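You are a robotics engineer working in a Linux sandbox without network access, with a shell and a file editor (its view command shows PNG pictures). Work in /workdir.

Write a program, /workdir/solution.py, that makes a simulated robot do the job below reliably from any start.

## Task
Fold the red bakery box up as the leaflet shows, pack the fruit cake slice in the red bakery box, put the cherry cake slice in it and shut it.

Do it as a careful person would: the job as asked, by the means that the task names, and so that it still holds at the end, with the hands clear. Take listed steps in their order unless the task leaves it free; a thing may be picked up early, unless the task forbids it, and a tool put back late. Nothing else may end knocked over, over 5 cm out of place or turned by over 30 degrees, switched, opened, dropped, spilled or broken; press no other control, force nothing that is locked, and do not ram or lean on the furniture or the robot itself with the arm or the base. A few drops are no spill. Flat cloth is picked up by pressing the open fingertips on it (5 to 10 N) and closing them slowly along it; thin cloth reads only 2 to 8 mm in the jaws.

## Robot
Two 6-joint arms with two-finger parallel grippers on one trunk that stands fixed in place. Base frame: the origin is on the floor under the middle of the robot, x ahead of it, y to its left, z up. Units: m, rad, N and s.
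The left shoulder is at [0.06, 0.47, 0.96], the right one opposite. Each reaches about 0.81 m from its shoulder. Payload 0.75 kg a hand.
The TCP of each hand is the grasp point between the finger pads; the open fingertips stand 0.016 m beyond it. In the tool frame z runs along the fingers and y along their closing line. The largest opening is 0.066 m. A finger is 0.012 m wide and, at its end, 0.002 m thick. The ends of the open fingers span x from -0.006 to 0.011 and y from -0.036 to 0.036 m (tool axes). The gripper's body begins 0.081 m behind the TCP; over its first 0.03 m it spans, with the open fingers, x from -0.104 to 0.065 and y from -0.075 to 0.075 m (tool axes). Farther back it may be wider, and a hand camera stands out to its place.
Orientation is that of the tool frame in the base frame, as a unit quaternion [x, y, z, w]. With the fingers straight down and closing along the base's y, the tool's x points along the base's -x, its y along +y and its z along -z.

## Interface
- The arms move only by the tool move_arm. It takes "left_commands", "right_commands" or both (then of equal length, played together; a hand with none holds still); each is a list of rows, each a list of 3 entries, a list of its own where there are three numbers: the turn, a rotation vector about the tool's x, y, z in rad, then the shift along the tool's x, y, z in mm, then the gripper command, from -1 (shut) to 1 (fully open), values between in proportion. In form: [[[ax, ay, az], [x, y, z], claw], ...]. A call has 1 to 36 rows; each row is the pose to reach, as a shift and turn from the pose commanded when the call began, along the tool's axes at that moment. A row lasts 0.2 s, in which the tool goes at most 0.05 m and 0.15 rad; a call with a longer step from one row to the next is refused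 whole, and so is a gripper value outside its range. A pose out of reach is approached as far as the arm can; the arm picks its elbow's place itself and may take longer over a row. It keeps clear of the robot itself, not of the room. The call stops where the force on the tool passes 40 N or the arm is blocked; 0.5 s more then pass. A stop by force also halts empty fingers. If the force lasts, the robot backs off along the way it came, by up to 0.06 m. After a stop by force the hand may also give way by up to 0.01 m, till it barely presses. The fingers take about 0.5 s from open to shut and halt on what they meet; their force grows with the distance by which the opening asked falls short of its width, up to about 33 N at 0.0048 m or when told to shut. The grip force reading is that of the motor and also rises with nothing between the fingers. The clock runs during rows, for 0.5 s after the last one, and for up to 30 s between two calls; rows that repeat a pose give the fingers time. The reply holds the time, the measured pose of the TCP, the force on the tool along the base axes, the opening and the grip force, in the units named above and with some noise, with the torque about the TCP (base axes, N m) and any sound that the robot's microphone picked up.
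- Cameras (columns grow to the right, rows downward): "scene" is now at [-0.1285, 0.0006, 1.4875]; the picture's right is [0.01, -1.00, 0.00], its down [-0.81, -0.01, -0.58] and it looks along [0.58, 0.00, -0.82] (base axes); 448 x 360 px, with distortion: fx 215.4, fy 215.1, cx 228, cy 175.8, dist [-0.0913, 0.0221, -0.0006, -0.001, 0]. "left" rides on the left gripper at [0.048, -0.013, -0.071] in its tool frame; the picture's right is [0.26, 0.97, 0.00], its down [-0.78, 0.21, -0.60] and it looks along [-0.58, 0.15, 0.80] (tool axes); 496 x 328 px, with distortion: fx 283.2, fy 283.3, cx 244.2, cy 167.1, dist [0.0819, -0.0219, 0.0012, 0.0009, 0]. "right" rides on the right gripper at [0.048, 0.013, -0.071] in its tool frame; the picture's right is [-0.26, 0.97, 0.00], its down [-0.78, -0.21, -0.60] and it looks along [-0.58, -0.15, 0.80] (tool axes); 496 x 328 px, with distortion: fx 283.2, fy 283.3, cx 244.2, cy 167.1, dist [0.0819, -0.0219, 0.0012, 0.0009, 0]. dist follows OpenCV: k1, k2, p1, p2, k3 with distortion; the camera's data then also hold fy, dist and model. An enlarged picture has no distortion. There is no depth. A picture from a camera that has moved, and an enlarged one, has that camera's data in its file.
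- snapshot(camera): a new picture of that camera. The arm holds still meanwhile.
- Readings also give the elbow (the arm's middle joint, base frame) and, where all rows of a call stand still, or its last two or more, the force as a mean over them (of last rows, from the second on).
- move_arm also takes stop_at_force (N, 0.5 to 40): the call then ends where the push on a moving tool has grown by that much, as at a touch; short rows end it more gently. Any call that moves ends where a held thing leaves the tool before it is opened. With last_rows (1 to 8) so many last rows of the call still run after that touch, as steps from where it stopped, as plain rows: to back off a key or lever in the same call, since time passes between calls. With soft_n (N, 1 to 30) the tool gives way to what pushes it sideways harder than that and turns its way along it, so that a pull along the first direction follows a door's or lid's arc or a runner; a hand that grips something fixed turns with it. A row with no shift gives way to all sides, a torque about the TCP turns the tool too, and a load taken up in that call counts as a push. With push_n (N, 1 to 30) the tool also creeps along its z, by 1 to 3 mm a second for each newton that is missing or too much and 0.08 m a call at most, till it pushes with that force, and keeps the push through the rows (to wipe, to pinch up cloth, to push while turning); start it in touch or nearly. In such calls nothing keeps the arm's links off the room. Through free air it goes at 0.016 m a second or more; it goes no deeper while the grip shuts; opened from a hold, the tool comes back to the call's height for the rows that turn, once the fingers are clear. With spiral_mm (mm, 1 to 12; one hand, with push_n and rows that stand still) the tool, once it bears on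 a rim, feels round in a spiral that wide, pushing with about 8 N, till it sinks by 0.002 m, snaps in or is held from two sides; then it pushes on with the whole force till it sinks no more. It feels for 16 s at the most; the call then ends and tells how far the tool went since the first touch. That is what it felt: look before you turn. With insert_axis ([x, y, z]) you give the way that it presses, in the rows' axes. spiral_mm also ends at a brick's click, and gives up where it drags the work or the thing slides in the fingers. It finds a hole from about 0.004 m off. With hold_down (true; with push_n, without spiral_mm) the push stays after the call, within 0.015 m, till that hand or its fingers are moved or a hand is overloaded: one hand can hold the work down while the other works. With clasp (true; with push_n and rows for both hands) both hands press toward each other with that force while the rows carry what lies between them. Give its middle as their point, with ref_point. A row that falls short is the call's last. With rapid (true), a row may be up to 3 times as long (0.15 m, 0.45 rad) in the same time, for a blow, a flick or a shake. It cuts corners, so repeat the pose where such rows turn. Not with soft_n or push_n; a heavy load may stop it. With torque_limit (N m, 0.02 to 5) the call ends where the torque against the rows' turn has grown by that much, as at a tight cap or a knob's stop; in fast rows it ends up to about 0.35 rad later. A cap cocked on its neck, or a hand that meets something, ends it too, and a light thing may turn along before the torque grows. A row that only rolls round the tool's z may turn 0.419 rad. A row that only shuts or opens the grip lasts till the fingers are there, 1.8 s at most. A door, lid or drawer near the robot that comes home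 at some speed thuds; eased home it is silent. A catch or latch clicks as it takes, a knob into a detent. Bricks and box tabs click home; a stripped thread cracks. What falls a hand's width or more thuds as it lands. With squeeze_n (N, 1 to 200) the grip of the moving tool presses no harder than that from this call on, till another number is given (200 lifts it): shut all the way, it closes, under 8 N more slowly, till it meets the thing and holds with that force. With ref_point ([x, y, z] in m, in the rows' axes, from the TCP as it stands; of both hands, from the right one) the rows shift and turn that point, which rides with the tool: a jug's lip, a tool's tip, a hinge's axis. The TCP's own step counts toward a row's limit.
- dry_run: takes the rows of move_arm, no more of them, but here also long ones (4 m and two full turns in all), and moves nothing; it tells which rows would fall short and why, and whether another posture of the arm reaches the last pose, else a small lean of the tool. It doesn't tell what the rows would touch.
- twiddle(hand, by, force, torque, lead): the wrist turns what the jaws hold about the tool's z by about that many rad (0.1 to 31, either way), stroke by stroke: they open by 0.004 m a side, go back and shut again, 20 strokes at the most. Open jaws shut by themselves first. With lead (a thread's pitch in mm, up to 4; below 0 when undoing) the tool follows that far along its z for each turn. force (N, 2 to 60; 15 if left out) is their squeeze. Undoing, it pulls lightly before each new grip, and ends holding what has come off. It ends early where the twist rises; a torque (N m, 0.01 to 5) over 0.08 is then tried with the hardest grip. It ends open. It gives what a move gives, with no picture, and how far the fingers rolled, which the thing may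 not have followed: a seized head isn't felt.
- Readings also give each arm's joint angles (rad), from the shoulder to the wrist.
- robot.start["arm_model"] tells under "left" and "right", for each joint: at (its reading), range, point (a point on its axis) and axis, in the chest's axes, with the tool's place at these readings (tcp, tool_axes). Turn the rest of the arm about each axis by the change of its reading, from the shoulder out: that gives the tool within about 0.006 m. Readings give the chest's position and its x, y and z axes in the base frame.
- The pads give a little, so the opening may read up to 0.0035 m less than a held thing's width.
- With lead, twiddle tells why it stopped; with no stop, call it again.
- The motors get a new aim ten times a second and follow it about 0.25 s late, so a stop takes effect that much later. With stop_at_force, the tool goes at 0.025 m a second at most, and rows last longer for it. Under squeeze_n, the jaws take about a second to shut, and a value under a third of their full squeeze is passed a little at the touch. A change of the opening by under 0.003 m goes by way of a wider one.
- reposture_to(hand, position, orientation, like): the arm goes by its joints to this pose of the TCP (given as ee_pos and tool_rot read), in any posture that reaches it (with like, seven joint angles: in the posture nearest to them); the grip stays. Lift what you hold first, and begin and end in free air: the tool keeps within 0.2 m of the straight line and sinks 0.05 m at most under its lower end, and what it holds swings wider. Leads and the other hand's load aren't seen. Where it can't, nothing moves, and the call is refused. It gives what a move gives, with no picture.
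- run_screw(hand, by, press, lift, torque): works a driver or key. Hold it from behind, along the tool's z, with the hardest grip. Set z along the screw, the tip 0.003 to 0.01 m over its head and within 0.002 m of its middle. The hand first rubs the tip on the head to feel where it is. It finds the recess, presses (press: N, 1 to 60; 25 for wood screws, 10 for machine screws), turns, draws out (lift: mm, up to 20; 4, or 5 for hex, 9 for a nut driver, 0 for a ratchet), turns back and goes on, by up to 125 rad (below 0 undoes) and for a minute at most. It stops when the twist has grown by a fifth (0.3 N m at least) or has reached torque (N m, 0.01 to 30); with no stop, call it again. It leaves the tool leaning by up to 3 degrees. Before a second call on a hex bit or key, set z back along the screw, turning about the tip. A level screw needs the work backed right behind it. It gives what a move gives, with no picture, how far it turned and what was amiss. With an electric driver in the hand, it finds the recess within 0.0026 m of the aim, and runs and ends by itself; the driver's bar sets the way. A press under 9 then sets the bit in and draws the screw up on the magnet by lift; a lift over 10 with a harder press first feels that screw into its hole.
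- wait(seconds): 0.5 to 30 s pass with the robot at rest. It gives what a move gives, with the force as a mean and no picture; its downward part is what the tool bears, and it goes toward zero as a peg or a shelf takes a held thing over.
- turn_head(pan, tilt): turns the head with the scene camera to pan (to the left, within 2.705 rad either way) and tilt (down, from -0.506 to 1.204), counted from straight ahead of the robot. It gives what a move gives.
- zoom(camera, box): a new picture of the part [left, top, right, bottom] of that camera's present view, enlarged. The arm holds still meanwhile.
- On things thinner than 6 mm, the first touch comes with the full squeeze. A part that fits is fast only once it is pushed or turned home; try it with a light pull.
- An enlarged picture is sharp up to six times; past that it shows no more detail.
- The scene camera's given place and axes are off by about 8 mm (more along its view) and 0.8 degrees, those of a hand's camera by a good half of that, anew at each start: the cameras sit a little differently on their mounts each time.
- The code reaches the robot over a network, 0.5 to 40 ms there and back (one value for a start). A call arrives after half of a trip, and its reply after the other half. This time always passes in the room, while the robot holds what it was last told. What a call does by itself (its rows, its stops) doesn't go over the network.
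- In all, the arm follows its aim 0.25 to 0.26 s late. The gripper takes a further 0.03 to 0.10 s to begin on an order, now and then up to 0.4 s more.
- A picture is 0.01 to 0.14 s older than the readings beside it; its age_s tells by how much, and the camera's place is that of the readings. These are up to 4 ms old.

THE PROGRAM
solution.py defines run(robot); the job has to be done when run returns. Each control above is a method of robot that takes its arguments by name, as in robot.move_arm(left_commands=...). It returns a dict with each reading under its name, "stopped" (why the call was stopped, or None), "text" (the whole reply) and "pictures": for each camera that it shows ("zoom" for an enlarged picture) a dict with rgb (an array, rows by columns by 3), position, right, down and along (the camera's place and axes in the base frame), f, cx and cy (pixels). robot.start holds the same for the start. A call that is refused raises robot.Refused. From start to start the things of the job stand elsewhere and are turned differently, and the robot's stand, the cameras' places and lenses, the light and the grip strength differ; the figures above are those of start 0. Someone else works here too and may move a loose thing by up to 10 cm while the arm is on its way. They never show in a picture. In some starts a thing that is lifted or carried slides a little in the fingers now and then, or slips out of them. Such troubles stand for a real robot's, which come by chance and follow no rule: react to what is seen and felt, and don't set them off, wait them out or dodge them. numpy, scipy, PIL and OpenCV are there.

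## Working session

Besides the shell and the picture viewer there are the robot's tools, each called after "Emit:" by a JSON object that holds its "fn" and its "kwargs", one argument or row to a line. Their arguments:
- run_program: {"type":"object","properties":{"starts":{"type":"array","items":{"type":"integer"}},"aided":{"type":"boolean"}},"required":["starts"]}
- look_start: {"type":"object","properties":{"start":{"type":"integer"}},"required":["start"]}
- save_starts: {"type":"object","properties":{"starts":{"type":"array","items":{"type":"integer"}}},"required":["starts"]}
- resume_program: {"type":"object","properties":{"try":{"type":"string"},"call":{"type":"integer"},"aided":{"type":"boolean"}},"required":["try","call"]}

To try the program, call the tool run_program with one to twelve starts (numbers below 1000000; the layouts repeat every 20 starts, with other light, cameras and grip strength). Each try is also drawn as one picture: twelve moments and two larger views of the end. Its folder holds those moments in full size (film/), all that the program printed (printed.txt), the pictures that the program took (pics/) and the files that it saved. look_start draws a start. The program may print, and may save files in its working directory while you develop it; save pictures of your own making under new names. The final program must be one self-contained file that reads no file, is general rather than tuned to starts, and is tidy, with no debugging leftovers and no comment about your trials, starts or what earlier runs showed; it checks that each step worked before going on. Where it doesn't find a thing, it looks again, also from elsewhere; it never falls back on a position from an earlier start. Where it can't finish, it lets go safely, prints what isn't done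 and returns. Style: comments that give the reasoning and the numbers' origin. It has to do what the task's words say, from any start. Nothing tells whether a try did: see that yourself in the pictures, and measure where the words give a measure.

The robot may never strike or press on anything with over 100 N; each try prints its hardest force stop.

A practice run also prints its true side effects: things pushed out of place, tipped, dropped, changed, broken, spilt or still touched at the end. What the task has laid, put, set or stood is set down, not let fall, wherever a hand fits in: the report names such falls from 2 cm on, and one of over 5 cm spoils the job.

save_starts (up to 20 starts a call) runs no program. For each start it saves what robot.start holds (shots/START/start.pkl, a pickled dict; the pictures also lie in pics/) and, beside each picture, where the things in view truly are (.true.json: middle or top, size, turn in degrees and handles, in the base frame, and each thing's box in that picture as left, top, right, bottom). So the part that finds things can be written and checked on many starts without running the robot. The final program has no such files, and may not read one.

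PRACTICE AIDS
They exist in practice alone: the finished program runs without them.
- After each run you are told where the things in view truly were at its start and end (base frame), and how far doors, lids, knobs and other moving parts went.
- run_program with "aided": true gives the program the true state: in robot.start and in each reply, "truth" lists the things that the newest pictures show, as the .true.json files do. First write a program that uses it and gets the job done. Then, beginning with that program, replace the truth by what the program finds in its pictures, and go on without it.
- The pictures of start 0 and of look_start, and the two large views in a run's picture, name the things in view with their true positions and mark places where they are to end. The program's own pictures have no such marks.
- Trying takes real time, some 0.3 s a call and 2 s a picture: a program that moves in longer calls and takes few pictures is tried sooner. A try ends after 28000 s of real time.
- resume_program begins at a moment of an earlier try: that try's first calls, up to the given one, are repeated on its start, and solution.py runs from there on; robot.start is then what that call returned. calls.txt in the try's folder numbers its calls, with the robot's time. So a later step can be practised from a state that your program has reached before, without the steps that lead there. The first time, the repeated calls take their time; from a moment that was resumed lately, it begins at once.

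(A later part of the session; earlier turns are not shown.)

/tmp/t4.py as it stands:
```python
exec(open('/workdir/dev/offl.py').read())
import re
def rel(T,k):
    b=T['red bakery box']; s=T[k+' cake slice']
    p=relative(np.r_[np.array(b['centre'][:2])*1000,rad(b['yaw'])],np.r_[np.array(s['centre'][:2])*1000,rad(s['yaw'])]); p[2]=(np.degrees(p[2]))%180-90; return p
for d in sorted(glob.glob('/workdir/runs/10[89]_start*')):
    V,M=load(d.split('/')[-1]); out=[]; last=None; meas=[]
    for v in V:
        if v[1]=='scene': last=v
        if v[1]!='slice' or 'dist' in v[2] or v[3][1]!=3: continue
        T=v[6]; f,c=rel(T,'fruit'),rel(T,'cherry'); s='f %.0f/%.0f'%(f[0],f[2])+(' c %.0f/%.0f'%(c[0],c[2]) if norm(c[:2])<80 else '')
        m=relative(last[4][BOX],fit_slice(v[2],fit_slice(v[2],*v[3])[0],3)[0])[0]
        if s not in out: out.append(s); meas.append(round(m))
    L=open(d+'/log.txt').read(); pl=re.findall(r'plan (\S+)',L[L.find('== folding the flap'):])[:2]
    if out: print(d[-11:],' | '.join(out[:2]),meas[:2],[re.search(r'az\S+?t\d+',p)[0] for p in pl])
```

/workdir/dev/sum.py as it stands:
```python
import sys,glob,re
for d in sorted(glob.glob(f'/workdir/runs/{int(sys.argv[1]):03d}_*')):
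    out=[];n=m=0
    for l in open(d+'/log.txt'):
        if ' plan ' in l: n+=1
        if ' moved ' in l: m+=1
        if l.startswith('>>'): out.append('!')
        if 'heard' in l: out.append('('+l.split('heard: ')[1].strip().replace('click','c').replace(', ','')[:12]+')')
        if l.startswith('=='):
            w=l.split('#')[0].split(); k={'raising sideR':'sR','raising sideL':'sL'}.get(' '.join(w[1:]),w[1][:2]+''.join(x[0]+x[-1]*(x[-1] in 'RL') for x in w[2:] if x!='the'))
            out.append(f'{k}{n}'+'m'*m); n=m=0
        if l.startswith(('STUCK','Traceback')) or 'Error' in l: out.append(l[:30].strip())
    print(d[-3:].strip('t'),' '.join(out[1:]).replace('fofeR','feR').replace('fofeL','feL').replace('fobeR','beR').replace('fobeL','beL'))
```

Emit:
{"fn": "run_program", "kwargs": {
  "starts": [74,69,82,88,92,95,100,101,103,104,106,111],
  "aided": true
}}

```text
start 74: the program ran to its end; ended at 737 s after 581 calls; force stops 1, the hardest at 40 N; side effects: none; picture: runs/110_start74/film.png
truly, at the start (base frame, m): red bakery box middle [0.427, 0.15, 0.741], turned 67.0 degrees; fruit cake slice middle [0.538, -0.122, 0.76], turned -38.0 degrees; red bakery box inside top [0.425, 0.15, 0.743], turned 67.0 degrees; cherry cake slice middle [0.597, -0.054, 0.76], turned -45.0 degrees; red bakery box right side middle [0.467, 0.244, 0.741], turned to -0.0 degrees (shut 90.0, open 0.0); red bakery box right back ear middle [0.376, 0.283, 0.741], turned to 0.0 degrees (shut 90.0, open 0.0); red bakery box back wall middle [0.335, 0.189, 0.741], turned to -0.0 degrees (shut 90.0, open 0.0); red bakery box right front ear middle [0.559, 0.204, 0.741], turned to -0.0 degrees (shut 90.0, open 0.0); red bakery box right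 lid wing middle [0.281, 0.312, 0.741], turned to 0.0 degrees (shut 90.0, open 0.0); red bakery box front wall middle [0.518, 0.11, 0.741], turned to -0.0 degrees (shut 90.0, open 0.0); red bakery box lid middle [0.248, 0.226, 0.741], turned to 0.0 degrees (shut 90.0, open 0.0); red bakery box wall top middle [0.545, 0.099, 0.741], turned to -0.0 degrees (shut 90.0, open 0.0); red bakery box leaflet middle [0.687, 0.325, 0.873], turned -42.0 degrees; red bakery box left side middle [0.386, 0.056, 0.741], turned to -0.0 degrees (shut 90.0, open 0.0); red bakery box left back ear middle [0.295, 0.095, 0.741], turned to 0.0 degrees (shut 90.0, open 0.0); red bakery box inner wall middle [0.571, 0.088, 0.741], turned to 0.0 degrees (shut 90.0, open 0.0)
truly, at the end (base frame, m): red bakery box middle [0.358, 0.018, 0.741], turned -2.0 degrees; red bakery box leaflet middle [0.687, 0.325, 0.873], turned -42.0 degrees; red bakery box back wall middle [0.361, 0.093, 0.767], turned to 89.1 degrees (shut 90.0, open 0.0)
truly, parts that move: red bakery box right side turns from 90 (shut) to 0 (open) degrees: -0 at the start, -0 to 140.3 on the way, 90.8 at the end; red bakery box right back ear turns from 90 (shut) to 0 (open) degrees: 0 at the start, -11.9 to 157.7 on the way, 89.6 at the end; red bakery box back wall turns from 90 (shut) to 0 (open) degrees: -0 at the start, -0.3 to 91.2 on the way, 89.1 at the end; red bakery box right front ear turns from 90 (shut) to 0 (open) degrees: -0 at the start, -11.9 to 138.3 on the way, 89.6 at the end; red bakery box right lid wing turns from 90 (shut) to 0 (open) degrees: 0 at the start, 0 to 172 on the way, 99.9 at the end; red bakery box front wall turns from 90 (shut) to 0 (open) degrees: -0 at the start, -0 to 90.6 on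 the way, 89.5 at the end; red bakery box lid turns from 90 (shut) to 0 (open) degrees: 0 at the start, -0.5 to 91.5 on the way, 91.5 at the end; red bakery box wall top turns from 90 (shut) to 0 (open) degrees: -0 at the start, -0 to 97.9 on the way, 85.3 at the end
raising the front wall: stopped in row 1 (right hand): the force on the tool passed its li

start 69: the program ran to its end; ended at 699 s after 522 calls; force stops 0; side effects: none; picture: runs/110_start69/film.png
truly, at the start (base frame, m): red bakery box middle [0.418, 0.147, 0.741], turned 13.0 degrees; fruit cake slice middle [0.531, -0.103, 0.76], turned -60.0 degrees; red bakery box inside top [0.417, 0.149, 0.743], turned 13.0 degrees; cherry cake slice middle [0.611, -0.062, 0.76], turned -67.0 degrees; red bakery box left side middle [0.318, 0.124, 0.741], turned to -0.0 degrees (shut 90.0, open 0.0); red bakery box left back ear middle [0.296, 0.221, 0.741], turned to 0.0 degrees (shut 90.0, open 0.0); red bakery box back wall middle [0.395, 0.244, 0.741], turned to -0.0 degrees (shut 90.0, open 0.0); red bakery box left front ear middle [0.341, 0.027, 0.741], turned to -0.0 degrees (shut 90.0, open 0.0); red bakery box inner wall middle [0.453, -0.006, 0.741], turned to 0.0 degrees (shut 90.0, open 0.0); red bakery box left lid wing middle [0.285, 0.319, 0.741], turned to 0.0 degrees (shut 90.0, open 0.0); red bakery box front wall middle [0.44, 0.05, 0.741], turned to -0.0 degrees (shut 90.0, open 0.0); red bakery box wall top middle [0.446, 0.022, 0.741], turned to -0.0 degrees (shut 90.0, open 0.0); red bakery box lid middle [0.374, 0.336, 0.741], turned to 0.0 degrees (shut 90.0, open 0.0); red bakery box right side middle [0.517, 0.17, 0.741], turned to -0.0 degrees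 (shut 90.0, open 0.0); red bakery box right back ear middle [0.495, 0.267, 0.741], turned to 0.0 degrees (shut 90.0, open 0.0); serving board middle [0.571, -0.083, 0.745], turned -63.0 degrees
truly, at the end (base frame, m): red bakery box leaflet middle [0.658, 0.388, 0.873], turned -38.0 degrees; red bakery box back wall middle [0.356, 0.102, 0.767], turned to 87.7 degrees (shut 90.0, open 0.0)
truly, parts that move: red bakery box left side turns from 90 (shut) to 0 (open) degrees: -0 at the start, -0 to 138.4 on the way, 89.7 at the end; red bakery box left back ear turns from 90 (shut) to 0 (open) degrees: 0 at the start, -7.7 to 161.4 on the way, 89.6 at the end; red bakery box back wall turns from 90 (shut) to 0 (open) degrees: -0 at the start, -1.3 to 90.6 on the way, 87.7 at the end; red bakery box left front ear turns from 90 (shut) to 0 (open) degrees: -0 at the start, -7.7 to 140.5 on the way, 89.6 at the end; red bakery box inner wall turns from 90 (shut) to 0 (open) degrees: 0 at the start, 0 to 109.2 on the way, 94.4 at the end; red bakery box left lid wing turns from 90 (shut) to 0 (open) degrees: 0 at the start, 0 to 172 on the way, 99.2 at the end; red bakery box front wall turns from 90 (shut) to 0 (open) degrees: -0 at the start, -0.1 to 90.5 on the way, 89.5 at the end; red bakery box wall top turns from 90 (shut) to 0 (open) degrees: -0 at the start, -0.1 to 98.3 on the way, 84.7 at the end

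start 82: the program ran to its end; ended at 721 s after 505 calls; force stops 0; side effects: sb box front is still touched; sb box inner is still touched; picture: runs/110_start82/film.png
truly, at the start (base frame, m): red bakery box middle [0.352, 0.206, 0.741], turned 58.0 degrees; fruit cake slice middle [0.472, -0.037, 0.76], turned -44.0 degrees; red bakery box inside top [0.351, 0.207, 0.743], turned 58.0 degrees; cherry cake slice middle [0.538, 0.025, 0.76], turned -51.0 degrees; red bakery box right side middle [0.407, 0.292, 0.741], turned to -0.0 degrees (shut 90.0, open 0.0); red bakery box right back ear middle [0.323, 0.345, 0.741], turned to 0.0 degrees (shut 90.0, open 0.0); red bakery box leaflet middle [0.59, 0.429, 0.873], turned -39.0 degrees; red bakery box right front ear middle [0.491, 0.238, 0.741], turned to -0.0 degrees (shut 90.0, open 0.0); red bakery box back wall middle [0.268, 0.259, 0.741], turned to -0.0 degrees (shut 90.0, open 0.0); red bakery box front wall middle [0.437, 0.152, 0.741], turned to -0.0 degrees (shut 90.0, open 0.0); red bakery box wall top middle [0.461, 0.137, 0.741], turned to -0.0 degrees (shut 90.0, open 0.0); red bakery box right lid wing middle [0.234, 0.388, 0.741], turned to 0.0 degrees (shut 90.0, open 0.0); red bakery box inner wall middle [0.485, 0.122, 0.741], turned to 0.0 degrees (shut 90.0, open 0.0); red bakery box left front ear middle [0.382, 0.066, 0.741], turned to -0.0 degrees (shut 90.0, open 0.0); red bakery box left side middle [0.298, 0.119, 0.741], turned to -0.0 degrees (shut 90.0, open 0.0); red bakery box lid middle [0.188, 0.309, 0.741], turned to 0.0 degrees (shut 90.0, open 0.0)
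truly, at the end (base frame, m): red bakery box middle [0.335, 0.1, 0.741], turned 0.0 degrees; fruit cake slice middle [0.472, -0.037, 0.76], turned -44.0 degrees; red bakery box inside top [0.335, 0.101, 0.743], turned 0.0 degrees; cherry cake slice middle [0.538, 0.024, 0.76], turned -51.0 degrees; red bakery box left front ear middle [0.288, 0.029, 0.767], turned to 89.6 degrees (shut 90.0, open 0.0); red bakery box inner wall middle [0.336, 0.032, 0.768], turned to 92.9 degrees (shut 90.0, open 0.0); red bakery box front wall middle [0.336, 0.025, 0.767], turned to 89.6 degrees (shut 90.0, open 0.0); red bakery box wall top middle [0.336, 0.029, 0.793], turned to 87.7 degrees (shut 90.0, open 0.0); red bakery box left side middle [0.259, 0.099, 0.767], turned to 89.7 degrees (shut 90.0, open 0.0); red bakery box lid flap middle [0.334, 0.283, 0.919], turned to 1.5 degrees (shut 90.0, open 0.0); red bakery box right lid wing middle [0.402, 0.227, 0.85], turned to 103.5 degrees (shut 90.0, open 0.0); red bakery box lid middle [0.335, 0.242, 0.839], turned to 16.9 degrees (shut 90.0, open 0.0); red bakery box left back ear middle [0.287, 0.17, 0.767], turned to 91.1 degrees (shut 90.0, open 0.0); red bakery box right side middle [0.411, 0.1, 0.767], turned to 90.9 degrees (shut 90.0, open 0.0); red bakery box right back ear middle [0.383, 0.17, 0.767], turned to 91.3 degrees (shut 90.0, open 0.0); red bakery box back wall middle [0.335, 0.192, 0.76], turned to 45.3 degrees (shut 90.0, open 0.0)
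truly, parts that move: red bakery box right side turns from 90 (shut) to 0 (open) degrees: -0 at the start, -0 to 139.5 on the way, 90.9 at the end; red bakery box right back ear turns from 90 (shut) to 0 (open) degrees: 0 at the start, -10.1 to 158.9 on the way, 91.3 at the end; red bakery box right front ear turns from 90 (shut) to 0 (open) degrees: -0 at the start, -10.1 to 136.6 on the way, 89.6 at the end; red bakery box back wall turns from 90 (shut) to 0 (open) degrees: -0 at the start, -1.2 to 90.7 on the way, 45.3 at the end; red bakery box front wall turns from 90 (shut) to 0 (open) degrees: -0 at the start, -0.1 to 92.8 on the way, 89.6 at the end; red bakery box wall top turns from 90 (shut) to 0 (open) degrees: -0 at the start, -0.1 to 95.3 on the way, 87.7 at the end; red bakery box right lid wing turns from 90 (shut) to 0 (open) degrees: 0 at the start, 0 to 172 on the way, 103.5 at the end; red bakery box inner wall turns from 90 (shut) to 0 (open) degrees: 0 at the start, -1.6 to 109.9 on the way, 92.9 at the end

start 88: the program ran to its end; ended at 655 s after 474 calls; force stops 0; side effects: none; picture: runs/110_start88/film.png
truly, at the start (base frame, m): red bakery box middle [0.335, 0.139, 0.741], turned 45.0 degrees; fruit cake slice middle [0.535, -0.081, 0.76], turned -59.0 degrees; red bakery box inside top [0.333, 0.14, 0.743], turned 45.0 degrees; cherry cake slice middle [0.615, -0.039, 0.76], turned -66.0 degrees; red bakery box right back ear middle [0.337, 0.281, 0.741], turned to 0.0 degrees (shut 90.0, open 0.0); red bakery box right side middle [0.407, 0.21, 0.741], turned to -0.0 degrees (shut 90.0, open 0.0); red bakery box back wall middle [0.265, 0.21, 0.741], turned to -0.0 degrees (shut 90.0, open 0.0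); red bakery box right lid wing middle [0.261, 0.343, 0.741], turned to 0.0 degrees (shut 90.0, open 0.0); red bakery box right front ear middle [0.477, 0.139, 0.741], turned to -0.0 degrees (shut 90.0, open 0.0); red bakery box lid middle [0.198, 0.277, 0.741], turned to 0.0 degrees (shut 90.0, open 0.0); red bakery box front wall middle [0.405, 0.068, 0.741], turned to -0.0 degrees (shut 90.0, open 0.0); red bakery box left side middle [0.262, 0.067, 0.741], turned to -0.0 degrees (shut 90.0, open 0.0); red bakery box wall top middle [0.425, 0.047, 0.741], turned to -0.0 degrees (shut 90.0, open 0.0); red bakery box inner wall middle [0.445, 0.027, 0.741], turned to 0.0 degrees (shut 90.0, open 0.0); red bakery box left front ear middle [0.332, -0.004, 0.741], turned to -0.0 degrees (shut 90.0, open 0.0); red bakery box leaflet middle [0.61, 0.443, 0.873], turned -35.0 degrees
truly, at the end (base frame, m): red bakery box leaflet middle [0.61, 0.443, 0.873], turned -35.0 degrees
truly, parts that move: red bakery box right back ear turns from 90 (shut) to 0 (open) degrees: 0 at the start, -10.2 to 159 on the way, 89.5 at the end; red bakery box right side turns from 90 (shut) to 0 (open) degrees: -0 at the start, -0 to 139.6 on the way, 91.5 at the end; red bakery box back wall turns from 90 (shut) to 0 (open) degrees: -0 at the start, -1.2 to 91.4 on the way, 87.7 at the end; red bakery box right lid wing turns from 90 (shut) to 0 (open) degrees: 0 at the start, 0 to 172 on the way, 100.4 at the end; red bakery box right front ear turns from 90 (shut) to 0 (open) degrees: -0 at the start, -10.2 to 139.4 on the way, 89.6 at the end; red bakery box lid turns from 90 (shut) to 0 (open) degrees: 0 at the start, -0.9 to 95 on the way, 94.5 at the end; red bakery box front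 wall turns from 90 (shut) to 0 (open) degrees: -0 at the start, -0.1 to 90.5 on the way, 89.5 at the end; red bakery box left side turns from 90 (shut) to 0 (open) degrees: -0 at the start, -0 to 135.1 on the way, 91.5 at the end

start 92: the program ran to its end; ended at 718 s after 548 calls; force stops 0; side effects: none; picture: runs/110_start92/film.png
truly, at the start (base frame, m): red bakery box middle [0.441, 0.203, 0.741], turned 39.0 degrees; fruit cake slice middle [0.522, -0.102, 0.76], turned -60.0 degrees; red bakery box inside top [0.44, 0.204, 0.743], turned 39.0 degrees; cherry cake slice middle [0.602, -0.061, 0.76], turned -67.0 degrees; red bakery box back wall middle [0.378, 0.28, 0.741], turned to -0.0 degrees (shut 90.0, open 0.0); red bakery box right back ear middle [0.457, 0.344, 0.741], turned to 0.0 degrees (shut 90.0, open 0.0); red bakery box lid middle [0.318, 0.354, 0.741], turned to 0.0 degrees (shut 90.0, open 0.0); red bakery box left back ear middle [0.299, 0.215, 0.741], turned to 0.0 degrees (shut 90.0, open 0.0); red bakery box right side middle [0.52, 0.267, 0.741], turned to -0.0 degrees (shut 90.0, open 0.0); red bakery box right lid wing middle [0.387, 0.414, 0.741], turned to 0.0 degrees (shut 90.0, open 0.0); red bakery box left side middle [0.362, 0.138, 0.741], turned to -0.0 degrees (shut 90.0, open 0.0); red bakery box left lid wing middle [0.245, 0.298, 0.741], turned to 0.0 degrees (shut 90.0, open 0.0); red bakery box leaflet middle [0.629, 0.394, 0.873], turned -58.0 degrees; red bakery box lid flap middle [0.261, 0.423, 0.741], turned to 0.0 degrees (shut 90.0, open 0.0); red bakery box front wall middle [0.504, 0.126, 0.741], turned to -0.0 degrees (shut 90.0, open 0.0); red bakery box right front ear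 middle [0.583, 0.19, 0.741], turned to -0.0 degrees (shut 90.0, open 0.0)
truly, at the end (base frame, m): red bakery box middle [0.356, 0.034, 0.741], turned -2.0 degrees; red bakery box leaflet middle [0.629, 0.394, 0.873], turned -58.0 degrees; red bakery box back wall middle [0.358, 0.109, 0.767], turned to 87.6 degrees (shut 90.0, open 0.0)
truly, parts that move: red bakery box back wall turns from 90 (shut) to 0 (open) degrees: -0 at the start, -0.7 to 91.1 on the way, 87.6 at the end; red bakery box right back ear turns from 90 (shut) to 0 (open) degrees: 0 at the start, -9.1 to 154.2 on the way, 89.4 at the end; red bakery box lid turns from 90 (shut) to 0 (open) degrees: 0 at the start, -0.7 to 92.4 on the way, 92.4 at the end; red bakery box left back ear turns from 90 (shut) to 0 (open) degrees: 0 at the start, -8 to 154.7 on the way, 89.4 at the end; red bakery box right side turns from 90 (shut) to 0 (open) degrees: -0 at the start, -0 to 139 on the way, 89.3 at the end; red bakery box right lid wing turns from 90 (shut) to 0 (open) degrees: 0 at the start, 0 to 168.8 on the way, 97.7 at the end; red bakery box left side turns from 90 (shut) to 0 (open) degrees: -0 at the start, -0 to 138.5 on the way, 89.3 at the end; red bakery box left lid wing turns from 90 (shut) to 0 (open) degrees: 0 at the start, 0 to 172 on the way, 99.2 at the end

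start 95: the program ran to its end; ended at 760 s after 573 calls; force stops 1, the hardest at 40 N; side effects: none; picture: runs/110_start95/film.png
truly, at the start (base frame, m): red bakery box middle [0.395, 0.181, 0.741], turned 17.0 degrees; fruit cake slice middle [0.488, -0.145, 0.76], turned -52.0 degrees; red bakery box inside top [0.395, 0.183, 0.743], turned 17.0 degrees; cherry cake slice middle [0.562, -0.093, 0.76], turned -59.0 degrees; red bakery box left side middle [0.298, 0.151, 0.741], turned to -0.0 degrees (shut 90.0, open 0.0); red bakery box left back ear middle [0.269, 0.246, 0.741], turned to 0.0 degrees (shut 90.0, open 0.0); red bakery box left front ear middle [0.327, 0.056, 0.741], turned to -0.0 degrees (shut 90.0, open 0.0); red bakery box back wall middle [0.366, 0.276, 0.741], turned to -0.0 degrees (shut 90.0, open 0.0); red bakery box front wall middle [0.424, 0.085, 0.741], turned to -0.0 degrees (shut 90.0, open 0.0); red bakery box wall top middle [0.433, 0.058, 0.741], turned to -0.0 degrees (shut 90.0, open 0.0); serving board middle [0.525, -0.119, 0.745], turned -55.0 degrees; red bakery box inner wall middle [0.441, 0.031, 0.741], turned to 0.0 degrees (shut 90.0, open 0.0); red bakery box right side middle [0.493, 0.211, 0.741], turned to -0.0 degrees (shut 90.0, open 0.0); red bakery box left lid wing middle [0.25, 0.343, 0.741], turned to 0.0 degrees (shut 90.0, open 0.0); red bakery box lid middle [0.339, 0.367, 0.741], turned to 0.0 degrees (shut 90.0, open 0.0); red bakery box right back ear middle [0.464, 0.306, 0.741], turned to 0.0 degrees (shut 90.0, open 0.0)
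truly, at the end (base frame, m): red bakery box leaflet middle [0.622, 0.421, 0.873], turned -41.0 degrees; red bakery box back wall middle [0.362, 0.097, 0.767], turned to 87.5 degrees (shut 90.0, open 0.0)
truly, parts that move: red bakery box left side turns from 90 (shut) to 0 (open) degrees: -0 at the start, -0 to 136.9 on the way, 89.3 at the end; red bakery box left back ear turns from 90 (shut) to 0 (open) degrees: 0 at the start, -4.7 to 157.2 on the way, 89.4 at the end; red bakery box left front ear turns from 90 (shut) to 0 (open) degrees: -0 at the start, -4.7 to 136.9 on the way, 89.6 at the end; red bakery box back wall turns from 90 (shut) to 0 (open) degrees: -0 at the start, -0.8 to 91.3 on the way, 87.5 at the end; red bakery box front wall turns from 90 (shut) to 0 (open) degrees: -0 at the start, -0 to 90.5 on the way, 89.5 at the end; red bakery box wall top turns from 90 (shut) to 0 (open) degrees: -0 at the start, -0.9 to 99 on the way, 82.8 at the end; red bakery box inner wall turns from 90 (shut) to 0 (open) degrees: 0 at the start, -0.8 to 107.8 on the way, 96.3 at the end; red bakery box right side turns from 90 (shut) to 0 (open) degrees: -0 at the start, -0 to 135.2 on the way, 90.9 at the end
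raising sideL: stopped in row 1 (left hand): the force on the tool passed its limit at 40

start 100: the program ran to its end; ended at 719 s after 567 calls; force stops 1, the hardest at 40 N; side effects: none; picture: runs/110_start100/film.png
truly, at the start (base frame, m): red bakery box middle [0.351, 0.151, 0.741], turned 32.0 degrees; fruit cake slice middle [0.536, -0.107, 0.76], turned -56.0 degrees; red bakery box inside top [0.35, 0.153, 0.743], turned 32.0 degrees; cherry cake slice middle [0.613, -0.061, 0.76], turned -63.0 degrees; red bakery box right back ear middle [0.385, 0.29, 0.741], turned to 0.0 degrees (shut 90.0, open 0.0); red bakery box right side middle [0.438, 0.205, 0.741], turned to -0.0 degrees (shut 90.0, open 0.0); red bakery box right lid wing middle [0.324, 0.367, 0.741], turned to 0.0 degrees (shut 90.0, open 0.0); red bakery box back wall middle [0.298, 0.236, 0.741], turned to -0.0 degrees (shut 90.0, open 0.0); red bakery box lid middle [0.248, 0.316, 0.741], turned to 0.0 degrees (shut 90.0, open 0.0); red bakery box leaflet middle [0.633, 0.433, 0.873], turned -33.0 degrees; red bakery box right front ear middle [0.49, 0.12, 0.741], turned to -0.0 degrees (shut 90.0, open 0.0); red bakery box left back ear middle [0.212, 0.182, 0.741], turned to 0.0 degrees (shut 90.0, open 0.0); red bakery box front wall middle [0.404, 0.067, 0.741], turned to -0.0 degrees (shut 90.0, open 0.0); red bakery box lid flap middle [0.201, 0.393, 0.741], turned to 0.0 degrees (shut 90.0, open 0.0); red bakery box left side middle [0.264, 0.097, 0.741], turned to -0.0 degrees (shut 90.0, open 0.0); red bakery box wall top middle [0.419, 0.042, 0.741], turned to -0.0 degrees (shut 90.0, open 0.0)
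truly, at the end (base frame, m): red bakery box middle [0.364, 0.025, 0.741], turned -2.0 degrees; red bakery box leaflet middle [0.633, 0.433, 0.873], turned -33.0 degrees; red bakery box back wall middle [0.366, 0.1, 0.767], turned to 87.5 degrees (shut 90.0, open 0.0)
truly, parts that move: red bakery box right back ear turns from 90 (shut) to 0 (open) degrees: 0 at the start, -8.2 to 159.1 on the way, 89.5 at the end; red bakery box right side turns from 90 (shut) to 0 (open) degrees: -0 at the start, -0 to 138.6 on the way, 90.7 at the end; red bakery box right lid wing turns from 90 (shut) to 0 (open) degrees: 0 at the start, 0 to 172 on the way, 96.6 at the end; red bakery box back wall turns from 90 (shut) to 0 (open) degrees: -0 at the start, -1.1 to 91.3 on the way, 87.5 at the end; red bakery box lid turns from 90 (shut) to 0 (open) degrees: 0 at the start, -0.6 to 92.1 on the way, 92.1 at the end; red bakery box right front ear turns from 90 (shut) to 0 (open) degrees: -0 at the start, -8.2 to 137.6 on the way, 89.6 at the end; red bakery box left back ear turns from 90 (shut) to 0 (open) degrees: 0 at the start, -2.2 to 154.5 on the way, 89.4 at the end; red bakery box front wall turns from 90 (shut) to 0 (open) degrees: -0 at the start, -0.1 to 90.5 on the way, 89.5 at the end
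raising sideR: stopped in row 1 (left hand): the force on the tool passed its limit at 40

start 101: the program ran to its end; ended at 722 s after 529 calls; force stops 0; side effects: none; picture: runs/110_start101/film.png
truly, at the start (base frame, m): red bakery box middle [0.359, 0.229, 0.741], turned 59.0 degrees; fruit cake slice middle [0.481, -0.058, 0.76], turned -54.0 degrees; red bakery box inside top [0.357, 0.229, 0.743], turned 59.0 degrees; cherry cake slice middle [0.556, -0.009, 0.76], turned -61.0 degrees; red bakery box leaflet middle [0.536, 0.493, 0.873], turned -48.0 degrees; red bakery box right side middle [0.412, 0.316, 0.741], turned to -0.0 degrees (shut 90.0, open 0.0); red bakery box right front ear middle [0.497, 0.264, 0.741], turned to -0.0 degrees (shut 90.0, open 0.0); red bakery box right back ear middle [0.327, 0.367, 0.741], turned to 0.0 degrees (shut 90.0, open 0.0); red bakery box front wall middle [0.444, 0.177, 0.741], turned to -0.0 degrees (shut 90.0, open 0.0); red bakery box wall top middle [0.469, 0.162, 0.741], turned to -0.0 degrees (shut 90.0, open 0.0); red bakery box back wall middle [0.274, 0.281, 0.741], turned to -0.0 degrees (shut 90.0, open 0.0); red bakery box inner wall middle [0.493, 0.147, 0.741], turned to 0.0 degrees (shut 90.0, open 0.0); red bakery box left side middle [0.305, 0.141, 0.741], turned to -0.0 degrees (shut 90.0, open 0.0); red bakery box right lid wing middle [0.238, 0.409, 0.741], turned to 0.0 degrees (shut 90.0, open 0.0); red bakery box left front ear middle [0.391, 0.089, 0.741], turned to -0.0 degrees (shut 90.0, open 0.0); red bakery box lid middle [0.193, 0.33, 0.741], turned to 0.0 degrees (shut 90.0, open 0.0)
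truly, at the end (base frame, m): red bakery box leaflet middle [0.536, 0.493, 0.873], turned -48.0 degrees; red bakery box back wall middle [0.336, 0.14, 0.767], turned to 89.2 degrees (shut 90.0, open 0.0); red bakery box lid middle [0.341, 0.071, 0.791], turned to 91.8 degrees (shut 90.0, open 0.0)
truly, parts that move: red bakery box right side turns from 90 (shut) to 0 (open) degrees: -0 at the start, -0 to 138.4 on the way, 89.9 at the end; red bakery box right front ear turns from 90 (shut) to 0 (open) degrees: -0 at the start, -7.9 to 138.4 on the way, 89.6 at the end; red bakery box right back ear turns from 90 (shut) to 0 (open) degrees: 0 at the start, -7.8 to 159.6 on the way, 91.6 at the end; red bakery box front wall turns from 90 (shut) to 0 (open) degrees: -0 at the start, -0 to 90.6 on the way, 89.5 at the end; red bakery box wall top turns from 90 (shut) to 0 (open) degrees: -0 at the start, -0 to 98.5 on the way, 82.3 at the end; red bakery box back wall turns from 90 (shut) to 0 (open) degrees: -0 at the start, -0.4 to 91.3 on the way, 89.2 at the end; red bakery box inner wall turns from 90 (shut) to 0 (open) degrees: 0 at the start, 0 to 107.8 on the way, 96.8 at the end; red bakery box left side turns from 90 (shut) to 0 (open) degrees: -0 at the start, -0 to 137 on the way, 89.3 at the end

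start 103: the program ran to its end; ended at 725 s after 540 calls; force stops 0; side effects: none; picture: runs/110_start103/film.png
truly, at the start (base frame, m): red bakery box middle [0.408, 0.216, 0.741], turned 56.0 degrees; fruit cake slice middle [0.512, -0.055, 0.76], turned -64.0 degrees; red bakery box inside top [0.407, 0.217, 0.743], turned 56.0 degrees; cherry cake slice middle [0.595, -0.02, 0.76], turned -71.0 degrees; red bakery box back wall middle [0.325, 0.271, 0.741], turned to -0.0 degrees (shut 90.0, open 0.0); red bakery box right back ear middle [0.383, 0.356, 0.741], turned to 0.0 degrees (shut 90.0, open 0.0); red bakery box lid middle [0.247, 0.324, 0.741], turned to 0.0 degrees (shut 90.0, open 0.0); red bakery box right side middle [0.465, 0.3, 0.741], turned to -0.0 degrees (shut 90.0, open 0.0); red bakery box right lid wing middle [0.296, 0.402, 0.741], turned to 0.0 degrees (shut 90.0, open 0.0); red bakery box left back ear middle [0.269, 0.187, 0.741], turned to 0.0 degrees (shut 90.0, open 0.0); red bakery box left lid wing middle [0.193, 0.25, 0.741], turned to 0.0 degrees (shut 90.0, open 0.0); red bakery box left side middle [0.351, 0.131, 0.741], turned to -0.0 degrees (shut 90.0, open 0.0); red bakery box front wall middle [0.491, 0.16, 0.741], turned to -0.0 degrees (shut 90.0, open 0.0); red bakery box right front ear middle [0.548, 0.244, 0.741], turned to -0.0 degrees (shut 90.0, open 0.0); red bakery box leaflet middle [0.633, 0.41, 0.873], turned -38.0 degrees; red bakery box wall top middle [0.515, 0.144, 0.741], turned to -0.0 degrees (shut 90.0, open 0.0)
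truly, at the end (base frame, m): red bakery box leaflet middle [0.633, 0.41, 0.873], turned -38.0 degrees; red bakery box back wall middle [0.357, 0.107, 0.767], turned to 87.6 degrees (shut 90.0, open 0.0)
truly, parts that move: red bakery box back wall turns from 90 (shut) to 0 (open) degrees: -0 at the start, -0.6 to 91.1 on the way, 87.6 at the end; red bakery box right back ear turns from 90 (shut) to 0 (open) degrees: 0 at the start, -13.2 to 159 on the way, 89.5 at the end; red bakery box lid turns from 90 (shut) to 0 (open) degrees: 0 at the start, -0.7 to 92.9 on the way, 92.9 at the end; red bakery box right side turns from 90 (shut) to 0 (open) degrees: -0 at the start, -0 to 141 on the way, 90.7 at the end; red bakery box right lid wing turns from 90 (shut) to 0 (open) degrees: 0 at the start, 0 to 172 on the way, 100 at the end; red bakery box left back ear turns from 90 (shut) to 0 (open) degrees: 0 at the start, -8.3 to 156.2 on the way, 89.4 at the end; red bakery box left lid wing turns from 90 (shut) to 0 (open) degrees: 0 at the start, 0 to 168 on the way, 96.6 at the end; red bakery box left side turns from 90 (shut) to 0 (open) degrees: -0 at the start, -0 to 138.6 on the way, 89.4 at the end

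start 104: the program ran to its end; ended at 614 s after 458 calls; force stops 1, the hardest at 40 N; side effects: none; picture: runs/110_start104/film.png
truly, at the start (base frame, m): red bakery box middle [0.422, -0.005, 0.741], turned -5.0 degrees; fruit cake slice middle [0.386, -0.314, 0.76], turned -114.0 degrees; red bakery box inside top [0.422, -0.003, 0.743], turned -5.0 degrees; cherry cake slice middle [0.466, -0.356, 0.76], turned -121.0 degrees; red bakery box left back ear middle [0.329, 0.103, 0.741], turned to 0.0 degrees (shut 90.0, open 0.0); serving board middle [0.426, -0.335, 0.745], turned -117.0 degrees; red bakery box back wall middle [0.431, 0.094, 0.741], turned to -0.0 degrees (shut 90.0, open 0.0); red bakery box left side middle [0.32, 0.004, 0.741], turned to -0.0 degrees (shut 90.0, open 0.0); red bakery box left lid wing middle [0.349, 0.2, 0.741], turned to 0.0 degrees (shut 90.0, open 0.0); red bakery box lid middle [0.439, 0.189, 0.741], turned to 0.0 degrees (shut 90.0, open 0.0); red bakery box inner wall middle [0.408, -0.161, 0.741], turned to 0.0 degrees (shut 90.0, open 0.0); red bakery box left front ear middle [0.312, -0.096, 0.741], turned to -0.0 degrees (shut 90.0, open 0.0); red bakery box right back ear middle [0.533, 0.085, 0.741], turned to 0.0 degrees (shut 90.0, open 0.0); red bakery box wall top middle [0.411, -0.133, 0.741], turned to -0.0 degrees (shut 90.0, open 0.0); red bakery box front wall middle [0.413, -0.104, 0.741], turned to -0.0 degrees (shut 90.0, open 0.0); red bakery box right side middle [0.524, -0.014, 0.741], turned to -0.0 degrees (shut 90.0, open 0.0)
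truly, at the end (base frame, m): red bakery box middle [0.364, 0.025, 0.741], turned -1.0 degrees; serving board middle [0.426, -0.335, 0.745], turned -117.0 degrees; red bakery box back wall middle [0.365, 0.099, 0.767], turned to 89.8 degrees (shut 90.0, open 0.0)
truly, parts that move: red bakery box left back ear turns from 90 (shut) to 0 (open) degrees: 0 at the start, 0 to 156.5 on the way, 89.6 at the end; red bakery box back wall turns from 90 (shut) to 0 (open) degrees: -0 at the start, -0.9 to 91.2 on the way, 89.8 at the end; red bakery box left side turns from 90 (shut) to 0 (open) degrees: -0 at the start, -0 to 131.1 on the way, 89.4 at the end; red bakery box left lid wing turns from 90 (shut) to 0 (open) degrees: 0 at the start, 0 to 166.3 on the way, 96.2 at the end; red bakery box lid turns from 90 (shut) to 0 (open) degrees: 0 at the start, -0.6 to 92.2 on the way, 92.2 at the end; red bakery box inner wall turns from 90 (shut) to 0 (open) degrees: 0 at the start, -1.5 to 110.7 on the way, 95.3 at the end; red bakery box left front ear turns from 90 (shut) to 0 (open) degrees: -0 at the start, -0.1 to 137.7 on the way, 89.6 at the end; red bakery box right back ear turns from 90 (shut) to 0 (open) degrees: 0 at the start, -2.8 to 160.1 on the way, 90 at the end
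raising the front wall: stopped in row 1 (right hand): the force on the tool passed its li

start 106: the program ran to its end; ended at 678 s after 519 calls; force stops 0; side effects: sb box front is still touched; sb box inner is still touched; picture: runs/110_start106/film.png
truly, at the start (base frame, m): red bakery box middle [0.375, 0.222, 0.741], turned 29.0 degrees; fruit cake slice middle [0.521, -0.076, 0.76], turned -72.0 degrees; red bakery box inside top [0.374, 0.224, 0.743], turned 29.0 degrees; cherry cake slice middle [0.608, -0.053, 0.76], turned -79.0 degrees; red bakery box left side middle [0.286, 0.172, 0.741], turned to -0.0 degrees (shut 90.0, open 0.0); red bakery box front wall middle [0.424, 0.135, 0.741], turned to -0.0 degrees (shut 90.0, open 0.0); red bakery box back wall middle [0.326, 0.309, 0.741], turned to -0.0 degrees (shut 90.0, open 0.0); red bakery box right side middle [0.464, 0.272, 0.741], turned to -0.0 degrees (shut 90.0, open 0.0); red bakery box wall top middle [0.439, 0.11, 0.741], turned to -0.0 degrees (shut 90.0, open 0.0); red bakery box left front ear middle [0.336, 0.085, 0.741], turned to -0.0 degrees (shut 90.0, open 0.0); red bakery box left back ear middle [0.238, 0.258, 0.741], turned to 0.0 degrees (shut 90.0, open 0.0); red bakery box right front ear middle [0.513, 0.185, 0.741], turned to -0.0 degrees (shut 90.0, open 0.0); red bakery box inner wall middle [0.453, 0.085, 0.741], turned to 0.0 degrees (shut 90.0, open 0.0); red bakery box right back ear middle [0.415, 0.359, 0.741], turned to 0.0 degrees (shut 90.0, open 0.0); red bakery box lid middle [0.28, 0.391, 0.741], turned to 0.0 degrees (shut 90.0, open 0.0); red bakery box left lid wing middle [0.199, 0.349, 0.741], turned to 0.0 degrees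 (shut 90.0, open 0.0)
truly, at the end (base frame, m): red bakery box middle [0.372, 0.08, 0.741], turned -4.0 degrees; fruit cake slice middle [0.521, -0.076, 0.76], turned -72.0 degrees; red bakery box inside top [0.372, 0.081, 0.743], turned -4.0 degrees; cherry cake slice middle [0.608, -0.053, 0.76], turned -79.0 degrees; red bakery box wall top middle [0.367, 0.009, 0.793], turned to 84.6 degrees (shut 90.0, open 0.0); red bakery box inner wall middle [0.367, 0.012, 0.768], turned to 95.9 degrees (shut 90.0, open 0.0); red bakery box front wall middle [0.366, 0.006, 0.767], turned to 89.6 degrees (shut 90.0, open 0.0); red bakery box left front ear middle [0.319, 0.012, 0.768], turned to 89.6 degrees (shut 90.0, open 0.0); red bakery box lid flap middle [0.384, 0.263, 0.919], turned to 1.4 degrees (shut 90.0, open 0.0); red bakery box left side middle [0.295, 0.085, 0.767], turned to 88.9 degrees (shut 90.0, open 0.0); red bakery box left lid wing middle [0.313, 0.211, 0.851], turned to 103.5 degrees (shut 90.0, open 0.0); red bakery box right side middle [0.448, 0.074, 0.767], turned to 90.4 degrees (shut 90.0, open 0.0); red bakery box lid middle [0.382, 0.221, 0.839], turned to 16.9 degrees (shut 90.0, open 0.0); red bakery box left back ear middle [0.328, 0.154, 0.768], turned to 89.7 degrees (shut 90.0, open 0.0); red bakery box right back ear middle [0.424, 0.146, 0.767], turned to 91.7 degrees (shut 90.0, open 0.0); red bakery box back wall middle [0.378, 0.172, 0.76], turned to 45.4 degrees (shut 90.0, open 0.0)
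truly, parts that move: red bakery box left side turns from 90 (shut) to 0 (open) degrees: -0 at the start, -0 to 139.4 on the way, 88.9 at the end; red bakery box front wall turns from 90 (shut) to 0 (open) degrees: -0 at the start, -0.1 to 90.5 on the way, 89.6 at the end; red bakery box back wall turns from 90 (shut) to 0 (open) degrees: -0 at the start, -0.8 to 91.3 on the way, 45.4 at the end; red bakery box right side turns from 90 (shut) to 0 (open) degrees: -0 at the start, -0 to 135.5 on the way, 90.4 at the end; red bakery box wall top turns from 90 (shut) to 0 (open) degrees: -0 at the start, -0.1 to 98 on the way, 84.6 at the end; red bakery box left front ear turns from 90 (shut) to 0 (open) degrees: -0 at the start, -9.8 to 136.5 on the way, 89.6 at the end; red bakery box left back ear turns from 90 (shut) to 0 (open) degrees: 0 at the start, -9.8 to 154.5 on the way, 89.7 at the end; red bakery box right front ear turns from 90 (shut) to 0 (open) degrees: -0 at the start, -2.2 to 135.3 on the way, 89.6 at the end

start 111: the program ran to its end; ended at 613 s after 439 calls; force stops 0; side effects: none; picture: runs/110_start111/film.png
truly, at the start (base frame, m): red bakery box middle [0.326, 0.133, 0.741], turned 55.0 degrees; fruit cake slice middle [0.49, -0.087, 0.76], turned -48.0 degrees; red bakery box inside top [0.325, 0.134, 0.743], turned 55.0 degrees; cherry cake slice middle [0.56, -0.03, 0.76], turned -55.0 degrees; red bakery box right side middle [0.384, 0.217, 0.741], turned to -0.0 degrees (shut 90.0, open 0.0); red bakery box right front ear middle [0.467, 0.16, 0.741], turned to -0.0 degrees (shut 90.0, open 0.0); red bakery box right back ear middle [0.303, 0.273, 0.741], turned to 0.0 degrees (shut 90.0, open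 0.0); red bakery box leaflet middle [0.586, 0.452, 0.873], turned -50.0 degrees; red bakery box front wall middle [0.409, 0.076, 0.741], turned to -0.0 degrees (shut 90.0, open 0.0); red bakery box back wall middle [0.244, 0.189, 0.741], turned to -0.0 degrees (shut 90.0, open 0.0); red bakery box wall top middle [0.432, 0.06, 0.741], turned to -0.0 degrees (shut 90.0, open 0.0); red bakery box right lid wing middle [0.216, 0.32, 0.741], turned to 0.0 degrees (shut 90.0, open 0.0); red bakery box inner wall middle [0.456, 0.044, 0.741], turned to 0.0 degrees (shut 90.0, open 0.0); red bakery box lid middle [0.166, 0.243, 0.741], turned to 0.0 degrees (shut 90.0, open 0.0); red bakery box left side middle [0.268, 0.049, 0.741], turned to -0.0 degrees (shut 90.0, open 0.0); red bakery box left front ear middle [0.351, -0.008, 0.741], turned to -0.0 degrees (shut 90.0, open 0.0)
truly, at the end (base frame, m): red bakery box leaflet middle [0.586, 0.452, 0.873], turned -50.0 degrees; red bakery box back wall middle [0.353, 0.142, 0.767], turned to 87.6 degrees (shut 90.0, open 0.0); red bakery box lid middle [0.34, 0.075, 0.792], turned to 92.6 degrees (shut 90.0, open 0.0)
truly, parts that move: red bakery box right side turns from 90 (shut) to 0 (open) degrees: -0 at the start, -0 to 139.6 on the way, 90.5 at the end; red bakery box right front ear turns from 90 (shut) to 0 (open) degrees: -0 at the start, -10.3 to 137 on the way, 89.6 at the end; red bakery box right back ear turns from 90 (shut) to 0 (open) degrees: 0 at the start, -10.3 to 160.5 on the way, 89.6 at the end; red bakery box front wall turns from 90 (shut) to 0 (open) degrees: -0 at the start, -0.1 to 90.5 on the way, 89.5 at the end; red bakery box back wall turns from 90 (shut) to 0 (open) degrees: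 -0 at the start, -0.2 to 91.4 on the way, 87.6 at the end; red bakery box wall top turns from 90 (shut) to 0 (open) degrees: -0 at the start, -0 to 100.4 on the way, 84 at the end; red bakery box right lid wing turns from 90 (shut) to 0 (open) degrees: 0 at the start, 0 to 172 on the way, 99.9 at the end; red bakery box inner wall turns from 90 (shut) to 0 (open) degrees: 0 at the start, -1.5 to 108 on the way, 95.1 at the end
```

```bash
cd /workdir; python dev/sum.py 110; for s in 82 106; do echo "--- $s"; sed -n '/== creasing the lid/,$p' runs/110_start$s/log.txt | cut -c1-190 | tail -22; done; grep -h butt runs/110_start*/log.txt; sed -i "s/10\[89\]_start/110_start/" /tmp/t4.py; python /tmp/t4.py
```

```text
100 ! sR3 sL3m feR1m feL1 rafw4 (cc) lofw2m beR1 beL1 rabw1 crl1 fowR2 fowL2 fof1 pafcs1m paccs1 shb1
101 sR2m sL3 feR1m feL1m rafw3m (cc) lofw2 beR1 beL1m rabw1 crl1 fowR2 fowL2 fof1 pafcs1m paccs1 shb1
103 sR2m sL2 feR1m feL1 rafw4 (cc) lofw2m beR1 beL1 rabw1 crl1 fowR4 fowL2 fof1 pafcs1m paccs1 shb1
104 sL2 sR2m feR1m feL1 ! rafw3 (cc) lofw2 beR1 beL1 rabw1 crl1 fowR2 fowL2 fof1 pafcs1m paccs1 shb1
106 sR3m sL3 feR1m feL1 rafw3m (cc) lofw2m beR1 beL1 rabw1 crl1 fowR2m STUCK it did not take
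111 sR2 sL2 feR1m feL1 rafw2m (cc) lofw2 beR1 beL1 rabw1 crl1 fowR2 fowL2 fof1 pafcs1 paccs1 shb1
69 sL2 sR3m feR1m feL1 rafw3 (cc) lofw2 beR1 beL1 rabw1 crl1 fowR4 fowL3 fof1 pafcs1m paccs1 shb1
74 sR3m sL2 feR1m feL1 ! rafw6 (cc) lofw2 beR1 beL1 rabw1 crl1 fowR2m fowL2 fof1 pafcs1m paccs1 shb1
82 sR3mm sL3 feR1m feL1m rafw3m (cc) lofw2m beR1 beL1m rabw1 crl1 STUCK it did not take
88 sR2 sL2mm feR1m feL1 rafw2 (cc) lofw2m beR1 beL1 rabw1 crl1 fowR2 fowL2 fof1 pafcs1m paccs1 shb2
92 sR3m sL3 feR1m feL1 rafw3m (cc) lofw2 beR1 beL1 rabw1 crl1 fowR2 fowL3 fof1 pafcs1m paccs1 shb1
95 ! sL3 sR3m feR1m feL1 rafw3 (cc) lofw2 beR1 beL1 rabw1 crl1 fowR3 fowL6 fof1 pafcs1m paccs1 shb1
--- 82
#430 plan l-0.2/g13/az-135t37[101,162,131] r-0.8/g19/az0t0[-50,-71,29] 0s
#439 t632 measured back 43(44) lid 17(17) wingR 53(53) [347. 100.  -1.] wingR=53
#439 plan l1.6/g4/az-90t40[69,161,132] r-0.8/g19/az0t0[-50,-71,29] 0s
#446 wait back=62 lid=8 wingR=163 <r 325 105 z2 8 t0> l[ 42 151 144] F[-4  6  4] w0.2
#450 t650 measured back 46(45) lid 16(17) wingR 94(94) [340. 102.   2.] back=45 lid=17 wingR=94 <r 333 100 z1 2 t0>
#450 plan l1.5/g4/az-90t38[62,152,138] r-0.9/g19/az0t0[-50,-71,29] 0s
#457 wait back=52 wingR=172 l[ 38 142 145] F[-2  1 -2] w7.1
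#461 t664 measured back 42(45) lid 20(17) wingR 100(102) [342. 102.   1.] back=45 wingR=102
#461 plan l1.9/g4/az-90t38[60,153,136] r-0.9/g19/az0t0[-50,-71,29] 0s
#468 wait back=51 wingR=172 l[ 37 142 143] F[ 0  0 -1] w6.9
#472 t678 measured back 41(45) lid 21(17) wingR 101(103) [342. 102.   1.] back=45 wingR=103
#472 plan l2.2/g4/az-90t38[60,153,136] r-0.9/g19/az0t0[-50,-71,29] 0s
#479 wait back=51 wingR=172 l[ 37 142 143] F[ 0 -2 -2] w6.6
#483 t692 measured back 41(45) lid 22(17) wingR 101(104) [343. 103.   1.] back=45 wingR=104
#483 plan l2.6/g4/az-90t38[60,154,135] r-0.9/g19/az0t0[-50,-71,29] 0s
#490 wait back=50 wingR=172 l[ 37 142 142] F[-3 -1 -3] w7.3
#494 t707 measured back 41(45) lid 21(17) wingR 101(104) [343. 102.   0.] back=45 wingR=104 <r 336 100 z1 0 t0>
#494 plan l2.9/g4/az-90t38[60,153,136] r-0.8/g19/az0t0[-50,-71,29] 0s
#501 wait wingR=172 l[ 38 143 143] F[-2  1  1] w7.0
#505 t721 measured back 41(45) lid 21(17) wingR 101(104) [343. 102.   0.] wingR=104
STUCK it did not take
END 899 721.0 {'move_arm': (264, 373), 'snapshot': (125, 62), 'zoom': (94, 40), 'wait': (22, 71)} 
--- 106
#442 plan l0.5/g20/az-28t47[-101,165,126] r-0.9/g35/az0t0[-25,-71,29] 0s
#453 t586 measured back 39(40) lid 17(16) wingL 52(52) [366.  82.  -0.] back=40 wingL=52
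#453 plan l1.6/g4/az-90t44[-69,170,126] r-0.9/g35/az0t0[-25,-71,29] 0s
#460 wait back=37 lid=30 wingL=131 <r 376 78 z1 -8 t0> l[-36 158 139] F[ 9 -2  1] w12.1
#464 t604 measured back 44(44) lid 18(17) wingL 76(75) [379.  78.  -5.] back=44 lid=17 wingL=75 <r 373 79 z1 -6 t0>
#464 plan l1.4/g4/az-90t39[-65,155,136] r-0.9/g35/az0t0[-25,-71,29] 0s
#471 wait back=50 lid=20 wingL=172 <r 377 78 z1 -8 t0> l[-38 145 145] F[10 -3 -2] w6.3
#475 t618 measured back 44(45) lid 18(17) wingL 100(100) [380.  78.  -6.] back=45 lid=17 wingL=100
#475 plan l1.4/g4/az-90t38[-60,151,138] r-0.9/g35/az0t0[-25,-71,29] 0s
#482 wait back=50 lid=20 wingL=172 l[-38 142 145] F[10 -5 -2] w7.0
#486 t633 measured back 45(45) lid 18(17) wingL 91(103) [379.  79.  -5.] back=45 lid=17 wingL=103 <r 374 79 z1 -5 t0>
#486 plan l1.8/g4/az-90t38[-62,152,138] r-0.9/g35/az0t0[-25,-71,29] 0s
#493 wait back=49 lid=22 wingL=172 l[-38 142 145] F[10 -5 -2] w7.4
#497 t648 measured back 44(45) lid 18(17) wingL 91(104) [378.  79.  -4.] back=45 lid=17 wingL=104
#497 plan l2.1/g4/az-90t38[-62,152,137] r-0.9/g35/az0t0[-25,-71,29] 0s
#504 wait back=50 lid=20 wingL=172 l[-38 142 146] F[10 -3 -2] w7.4
#508 t663 measured back 45(45) lid 18(17) wingL 90(104) [377.  79.  -4.] back=45 lid=17 wingL=104
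#508 plan l2.4/g4/az-90t38[-62,152,137] r-0.9/g35/az0t0[-25,-71,29] 0s
#515 wait back=49 lid=21 wingL=172 l[-37 142 145] F[10 -5 -2] w7.3
#519 t678 measured back 45(45) lid 17(17) wingL 90(104) [377.  79.  -4.] back=45 lid=17 wingL=104
STUCK it did not take
END 762 678.1 {'move_arm': (271, 384), 'snapshot': (130, 70), 'zoom': (93, 42), 'wait': (23, 74), 'reposture_to': (2, 1)} 
butt [-13.6 -11.3  -9.6  -7.4  -5.5  -3.8  -2.   -1.6] 18.2 17.4
butt [-11.  -10.   -8.6  -6.7  -4.6  -2.2  -1.5] 15.1 14.5
butt [-12.5  -9.8  -8.1  -7.2  -4.7  -2.8  -0.6   0.6   2.1] 18.7 17.4
butt [-10.6  -9.1  -8.5] 17.8 17.4
butt [-12.5 -10.   -8.6  -6.5  -4.7  -2.7  -1.5  -0.4   1.5] 18.1 17.4
butt [-10.5  -8.9  -6.9  -5.6  -3.7  -2.1  -1.9] 17.7 17.4
butt [-12.1 -10.   -8.5  -6.6  -5.   -4.4] 18.1 17.4
butt [-11.   -9.9  -8.3  -5.2  -3.7  -0.6   0.3   2.5   4. ] 14.6 14.5
butt [-12.6 -11.6  -9.7  -8.2  -6.   -4.5  -2.1  -1.3  -0.6] 19.7 17.4
butt [-10.3  -7.8  -6.5  -4.9  -4.4] 18.0 17.4
butt [-10.9  -8.7  -7.5  -5.6  -3.4  -2.1  -0.1   1.6   3.5] 13.9 14.5
butt [-11.4  -9.   -7.4  -5.5  -2.9  -1.6  -1.3] 17.9 17.4
butt [-12.4 -10.3  -8.7  -7.   -5.5  -3.2  -1.8  -1.4] 17.9 17.4
butt [-12.6 -10.5  -8.7  -7.1  -5.6  -3.9  -2.   -1.1   0.1] 14.5 14.5
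butt [-11.3 -11.1 -10.9] 10.8 17.4
butt [-12.4 -11.1 -10.9] 8.1 14.5
butt [-9.1 -8.5 -8.5] 10.8 17.4
butt [-10.4  -8.   -6.4  -4.7  -3.1  -2.2  -0.8   2.2   4.6] 12.9 17.4
butt [-12.3 -10.4  -8.9  -7.5  -6.4  -5.   -4.8] 17.9 17.4
butt [-12.2 -10.5  -8.7  -7.1  -6.2  -4.3  -2.7  -0.4   1.5] 15.3 14.5
butt [-13.3 -11.6  -9.7  -8.5  -6.8  -5.   -2.8  -2.5] 18.5 17.4
butt [-11.8 -10.   -8.1  -5.8  -4.7  -4.5] 18.0 17.4
butt [-12.3  -9.3  -8.5  -7.2  -4.6  -2.4  -0.5   2.2   3.2] 19.1 18.0
butt [-12.7 -10.4  -9.   -6.9  -5.3  -4.8] 18.0 17.4
butt [-11.8  -9.6  -8.2  -6.2  -5.1  -4.8] 10.6 11.5
10_start100 f 29/1 | f 36/6 c -31/0 [28, -30] ['az98t13', 'az119t12']
10_start101 f 30/-0 | f 36/3 c -29/-0 [26, -31] ['az123t12', 'az115t12']
10_start103 f 29/0 | f 31/2 c -32/0 [28, -33] ['az92t13', 'az83t13']
10_start104 f 29/0 | f 34/3 c -31/0 [27, -31] ['az-114t12', 'az61t12']
10_start111 f 29/0 | f 33/-1 c -30/-1 [28, -31] ['az-35t12', 'az136t12']
110_start69 f 28/1 | f 32/2 c -30/-2 [28, -29] ['az95t13', 'az114t12']
110_start74 f 29/0 | f 33/-1 c -29/0 [26, -29] ['az-11t13', 'az0t0']
110_start88 f 28/1 | f 33/2 c -32/-1 [29, -31] ['az79t17', 'az89t13']
110_start92 f 29/1 | f 30/1 c -33/0 [29, -34] ['az97t13', 'az114t12']
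110_start95 f 30/1 | f 30/1 c -31/0 [28, -30] ['az130t12', 'az78t17']
```

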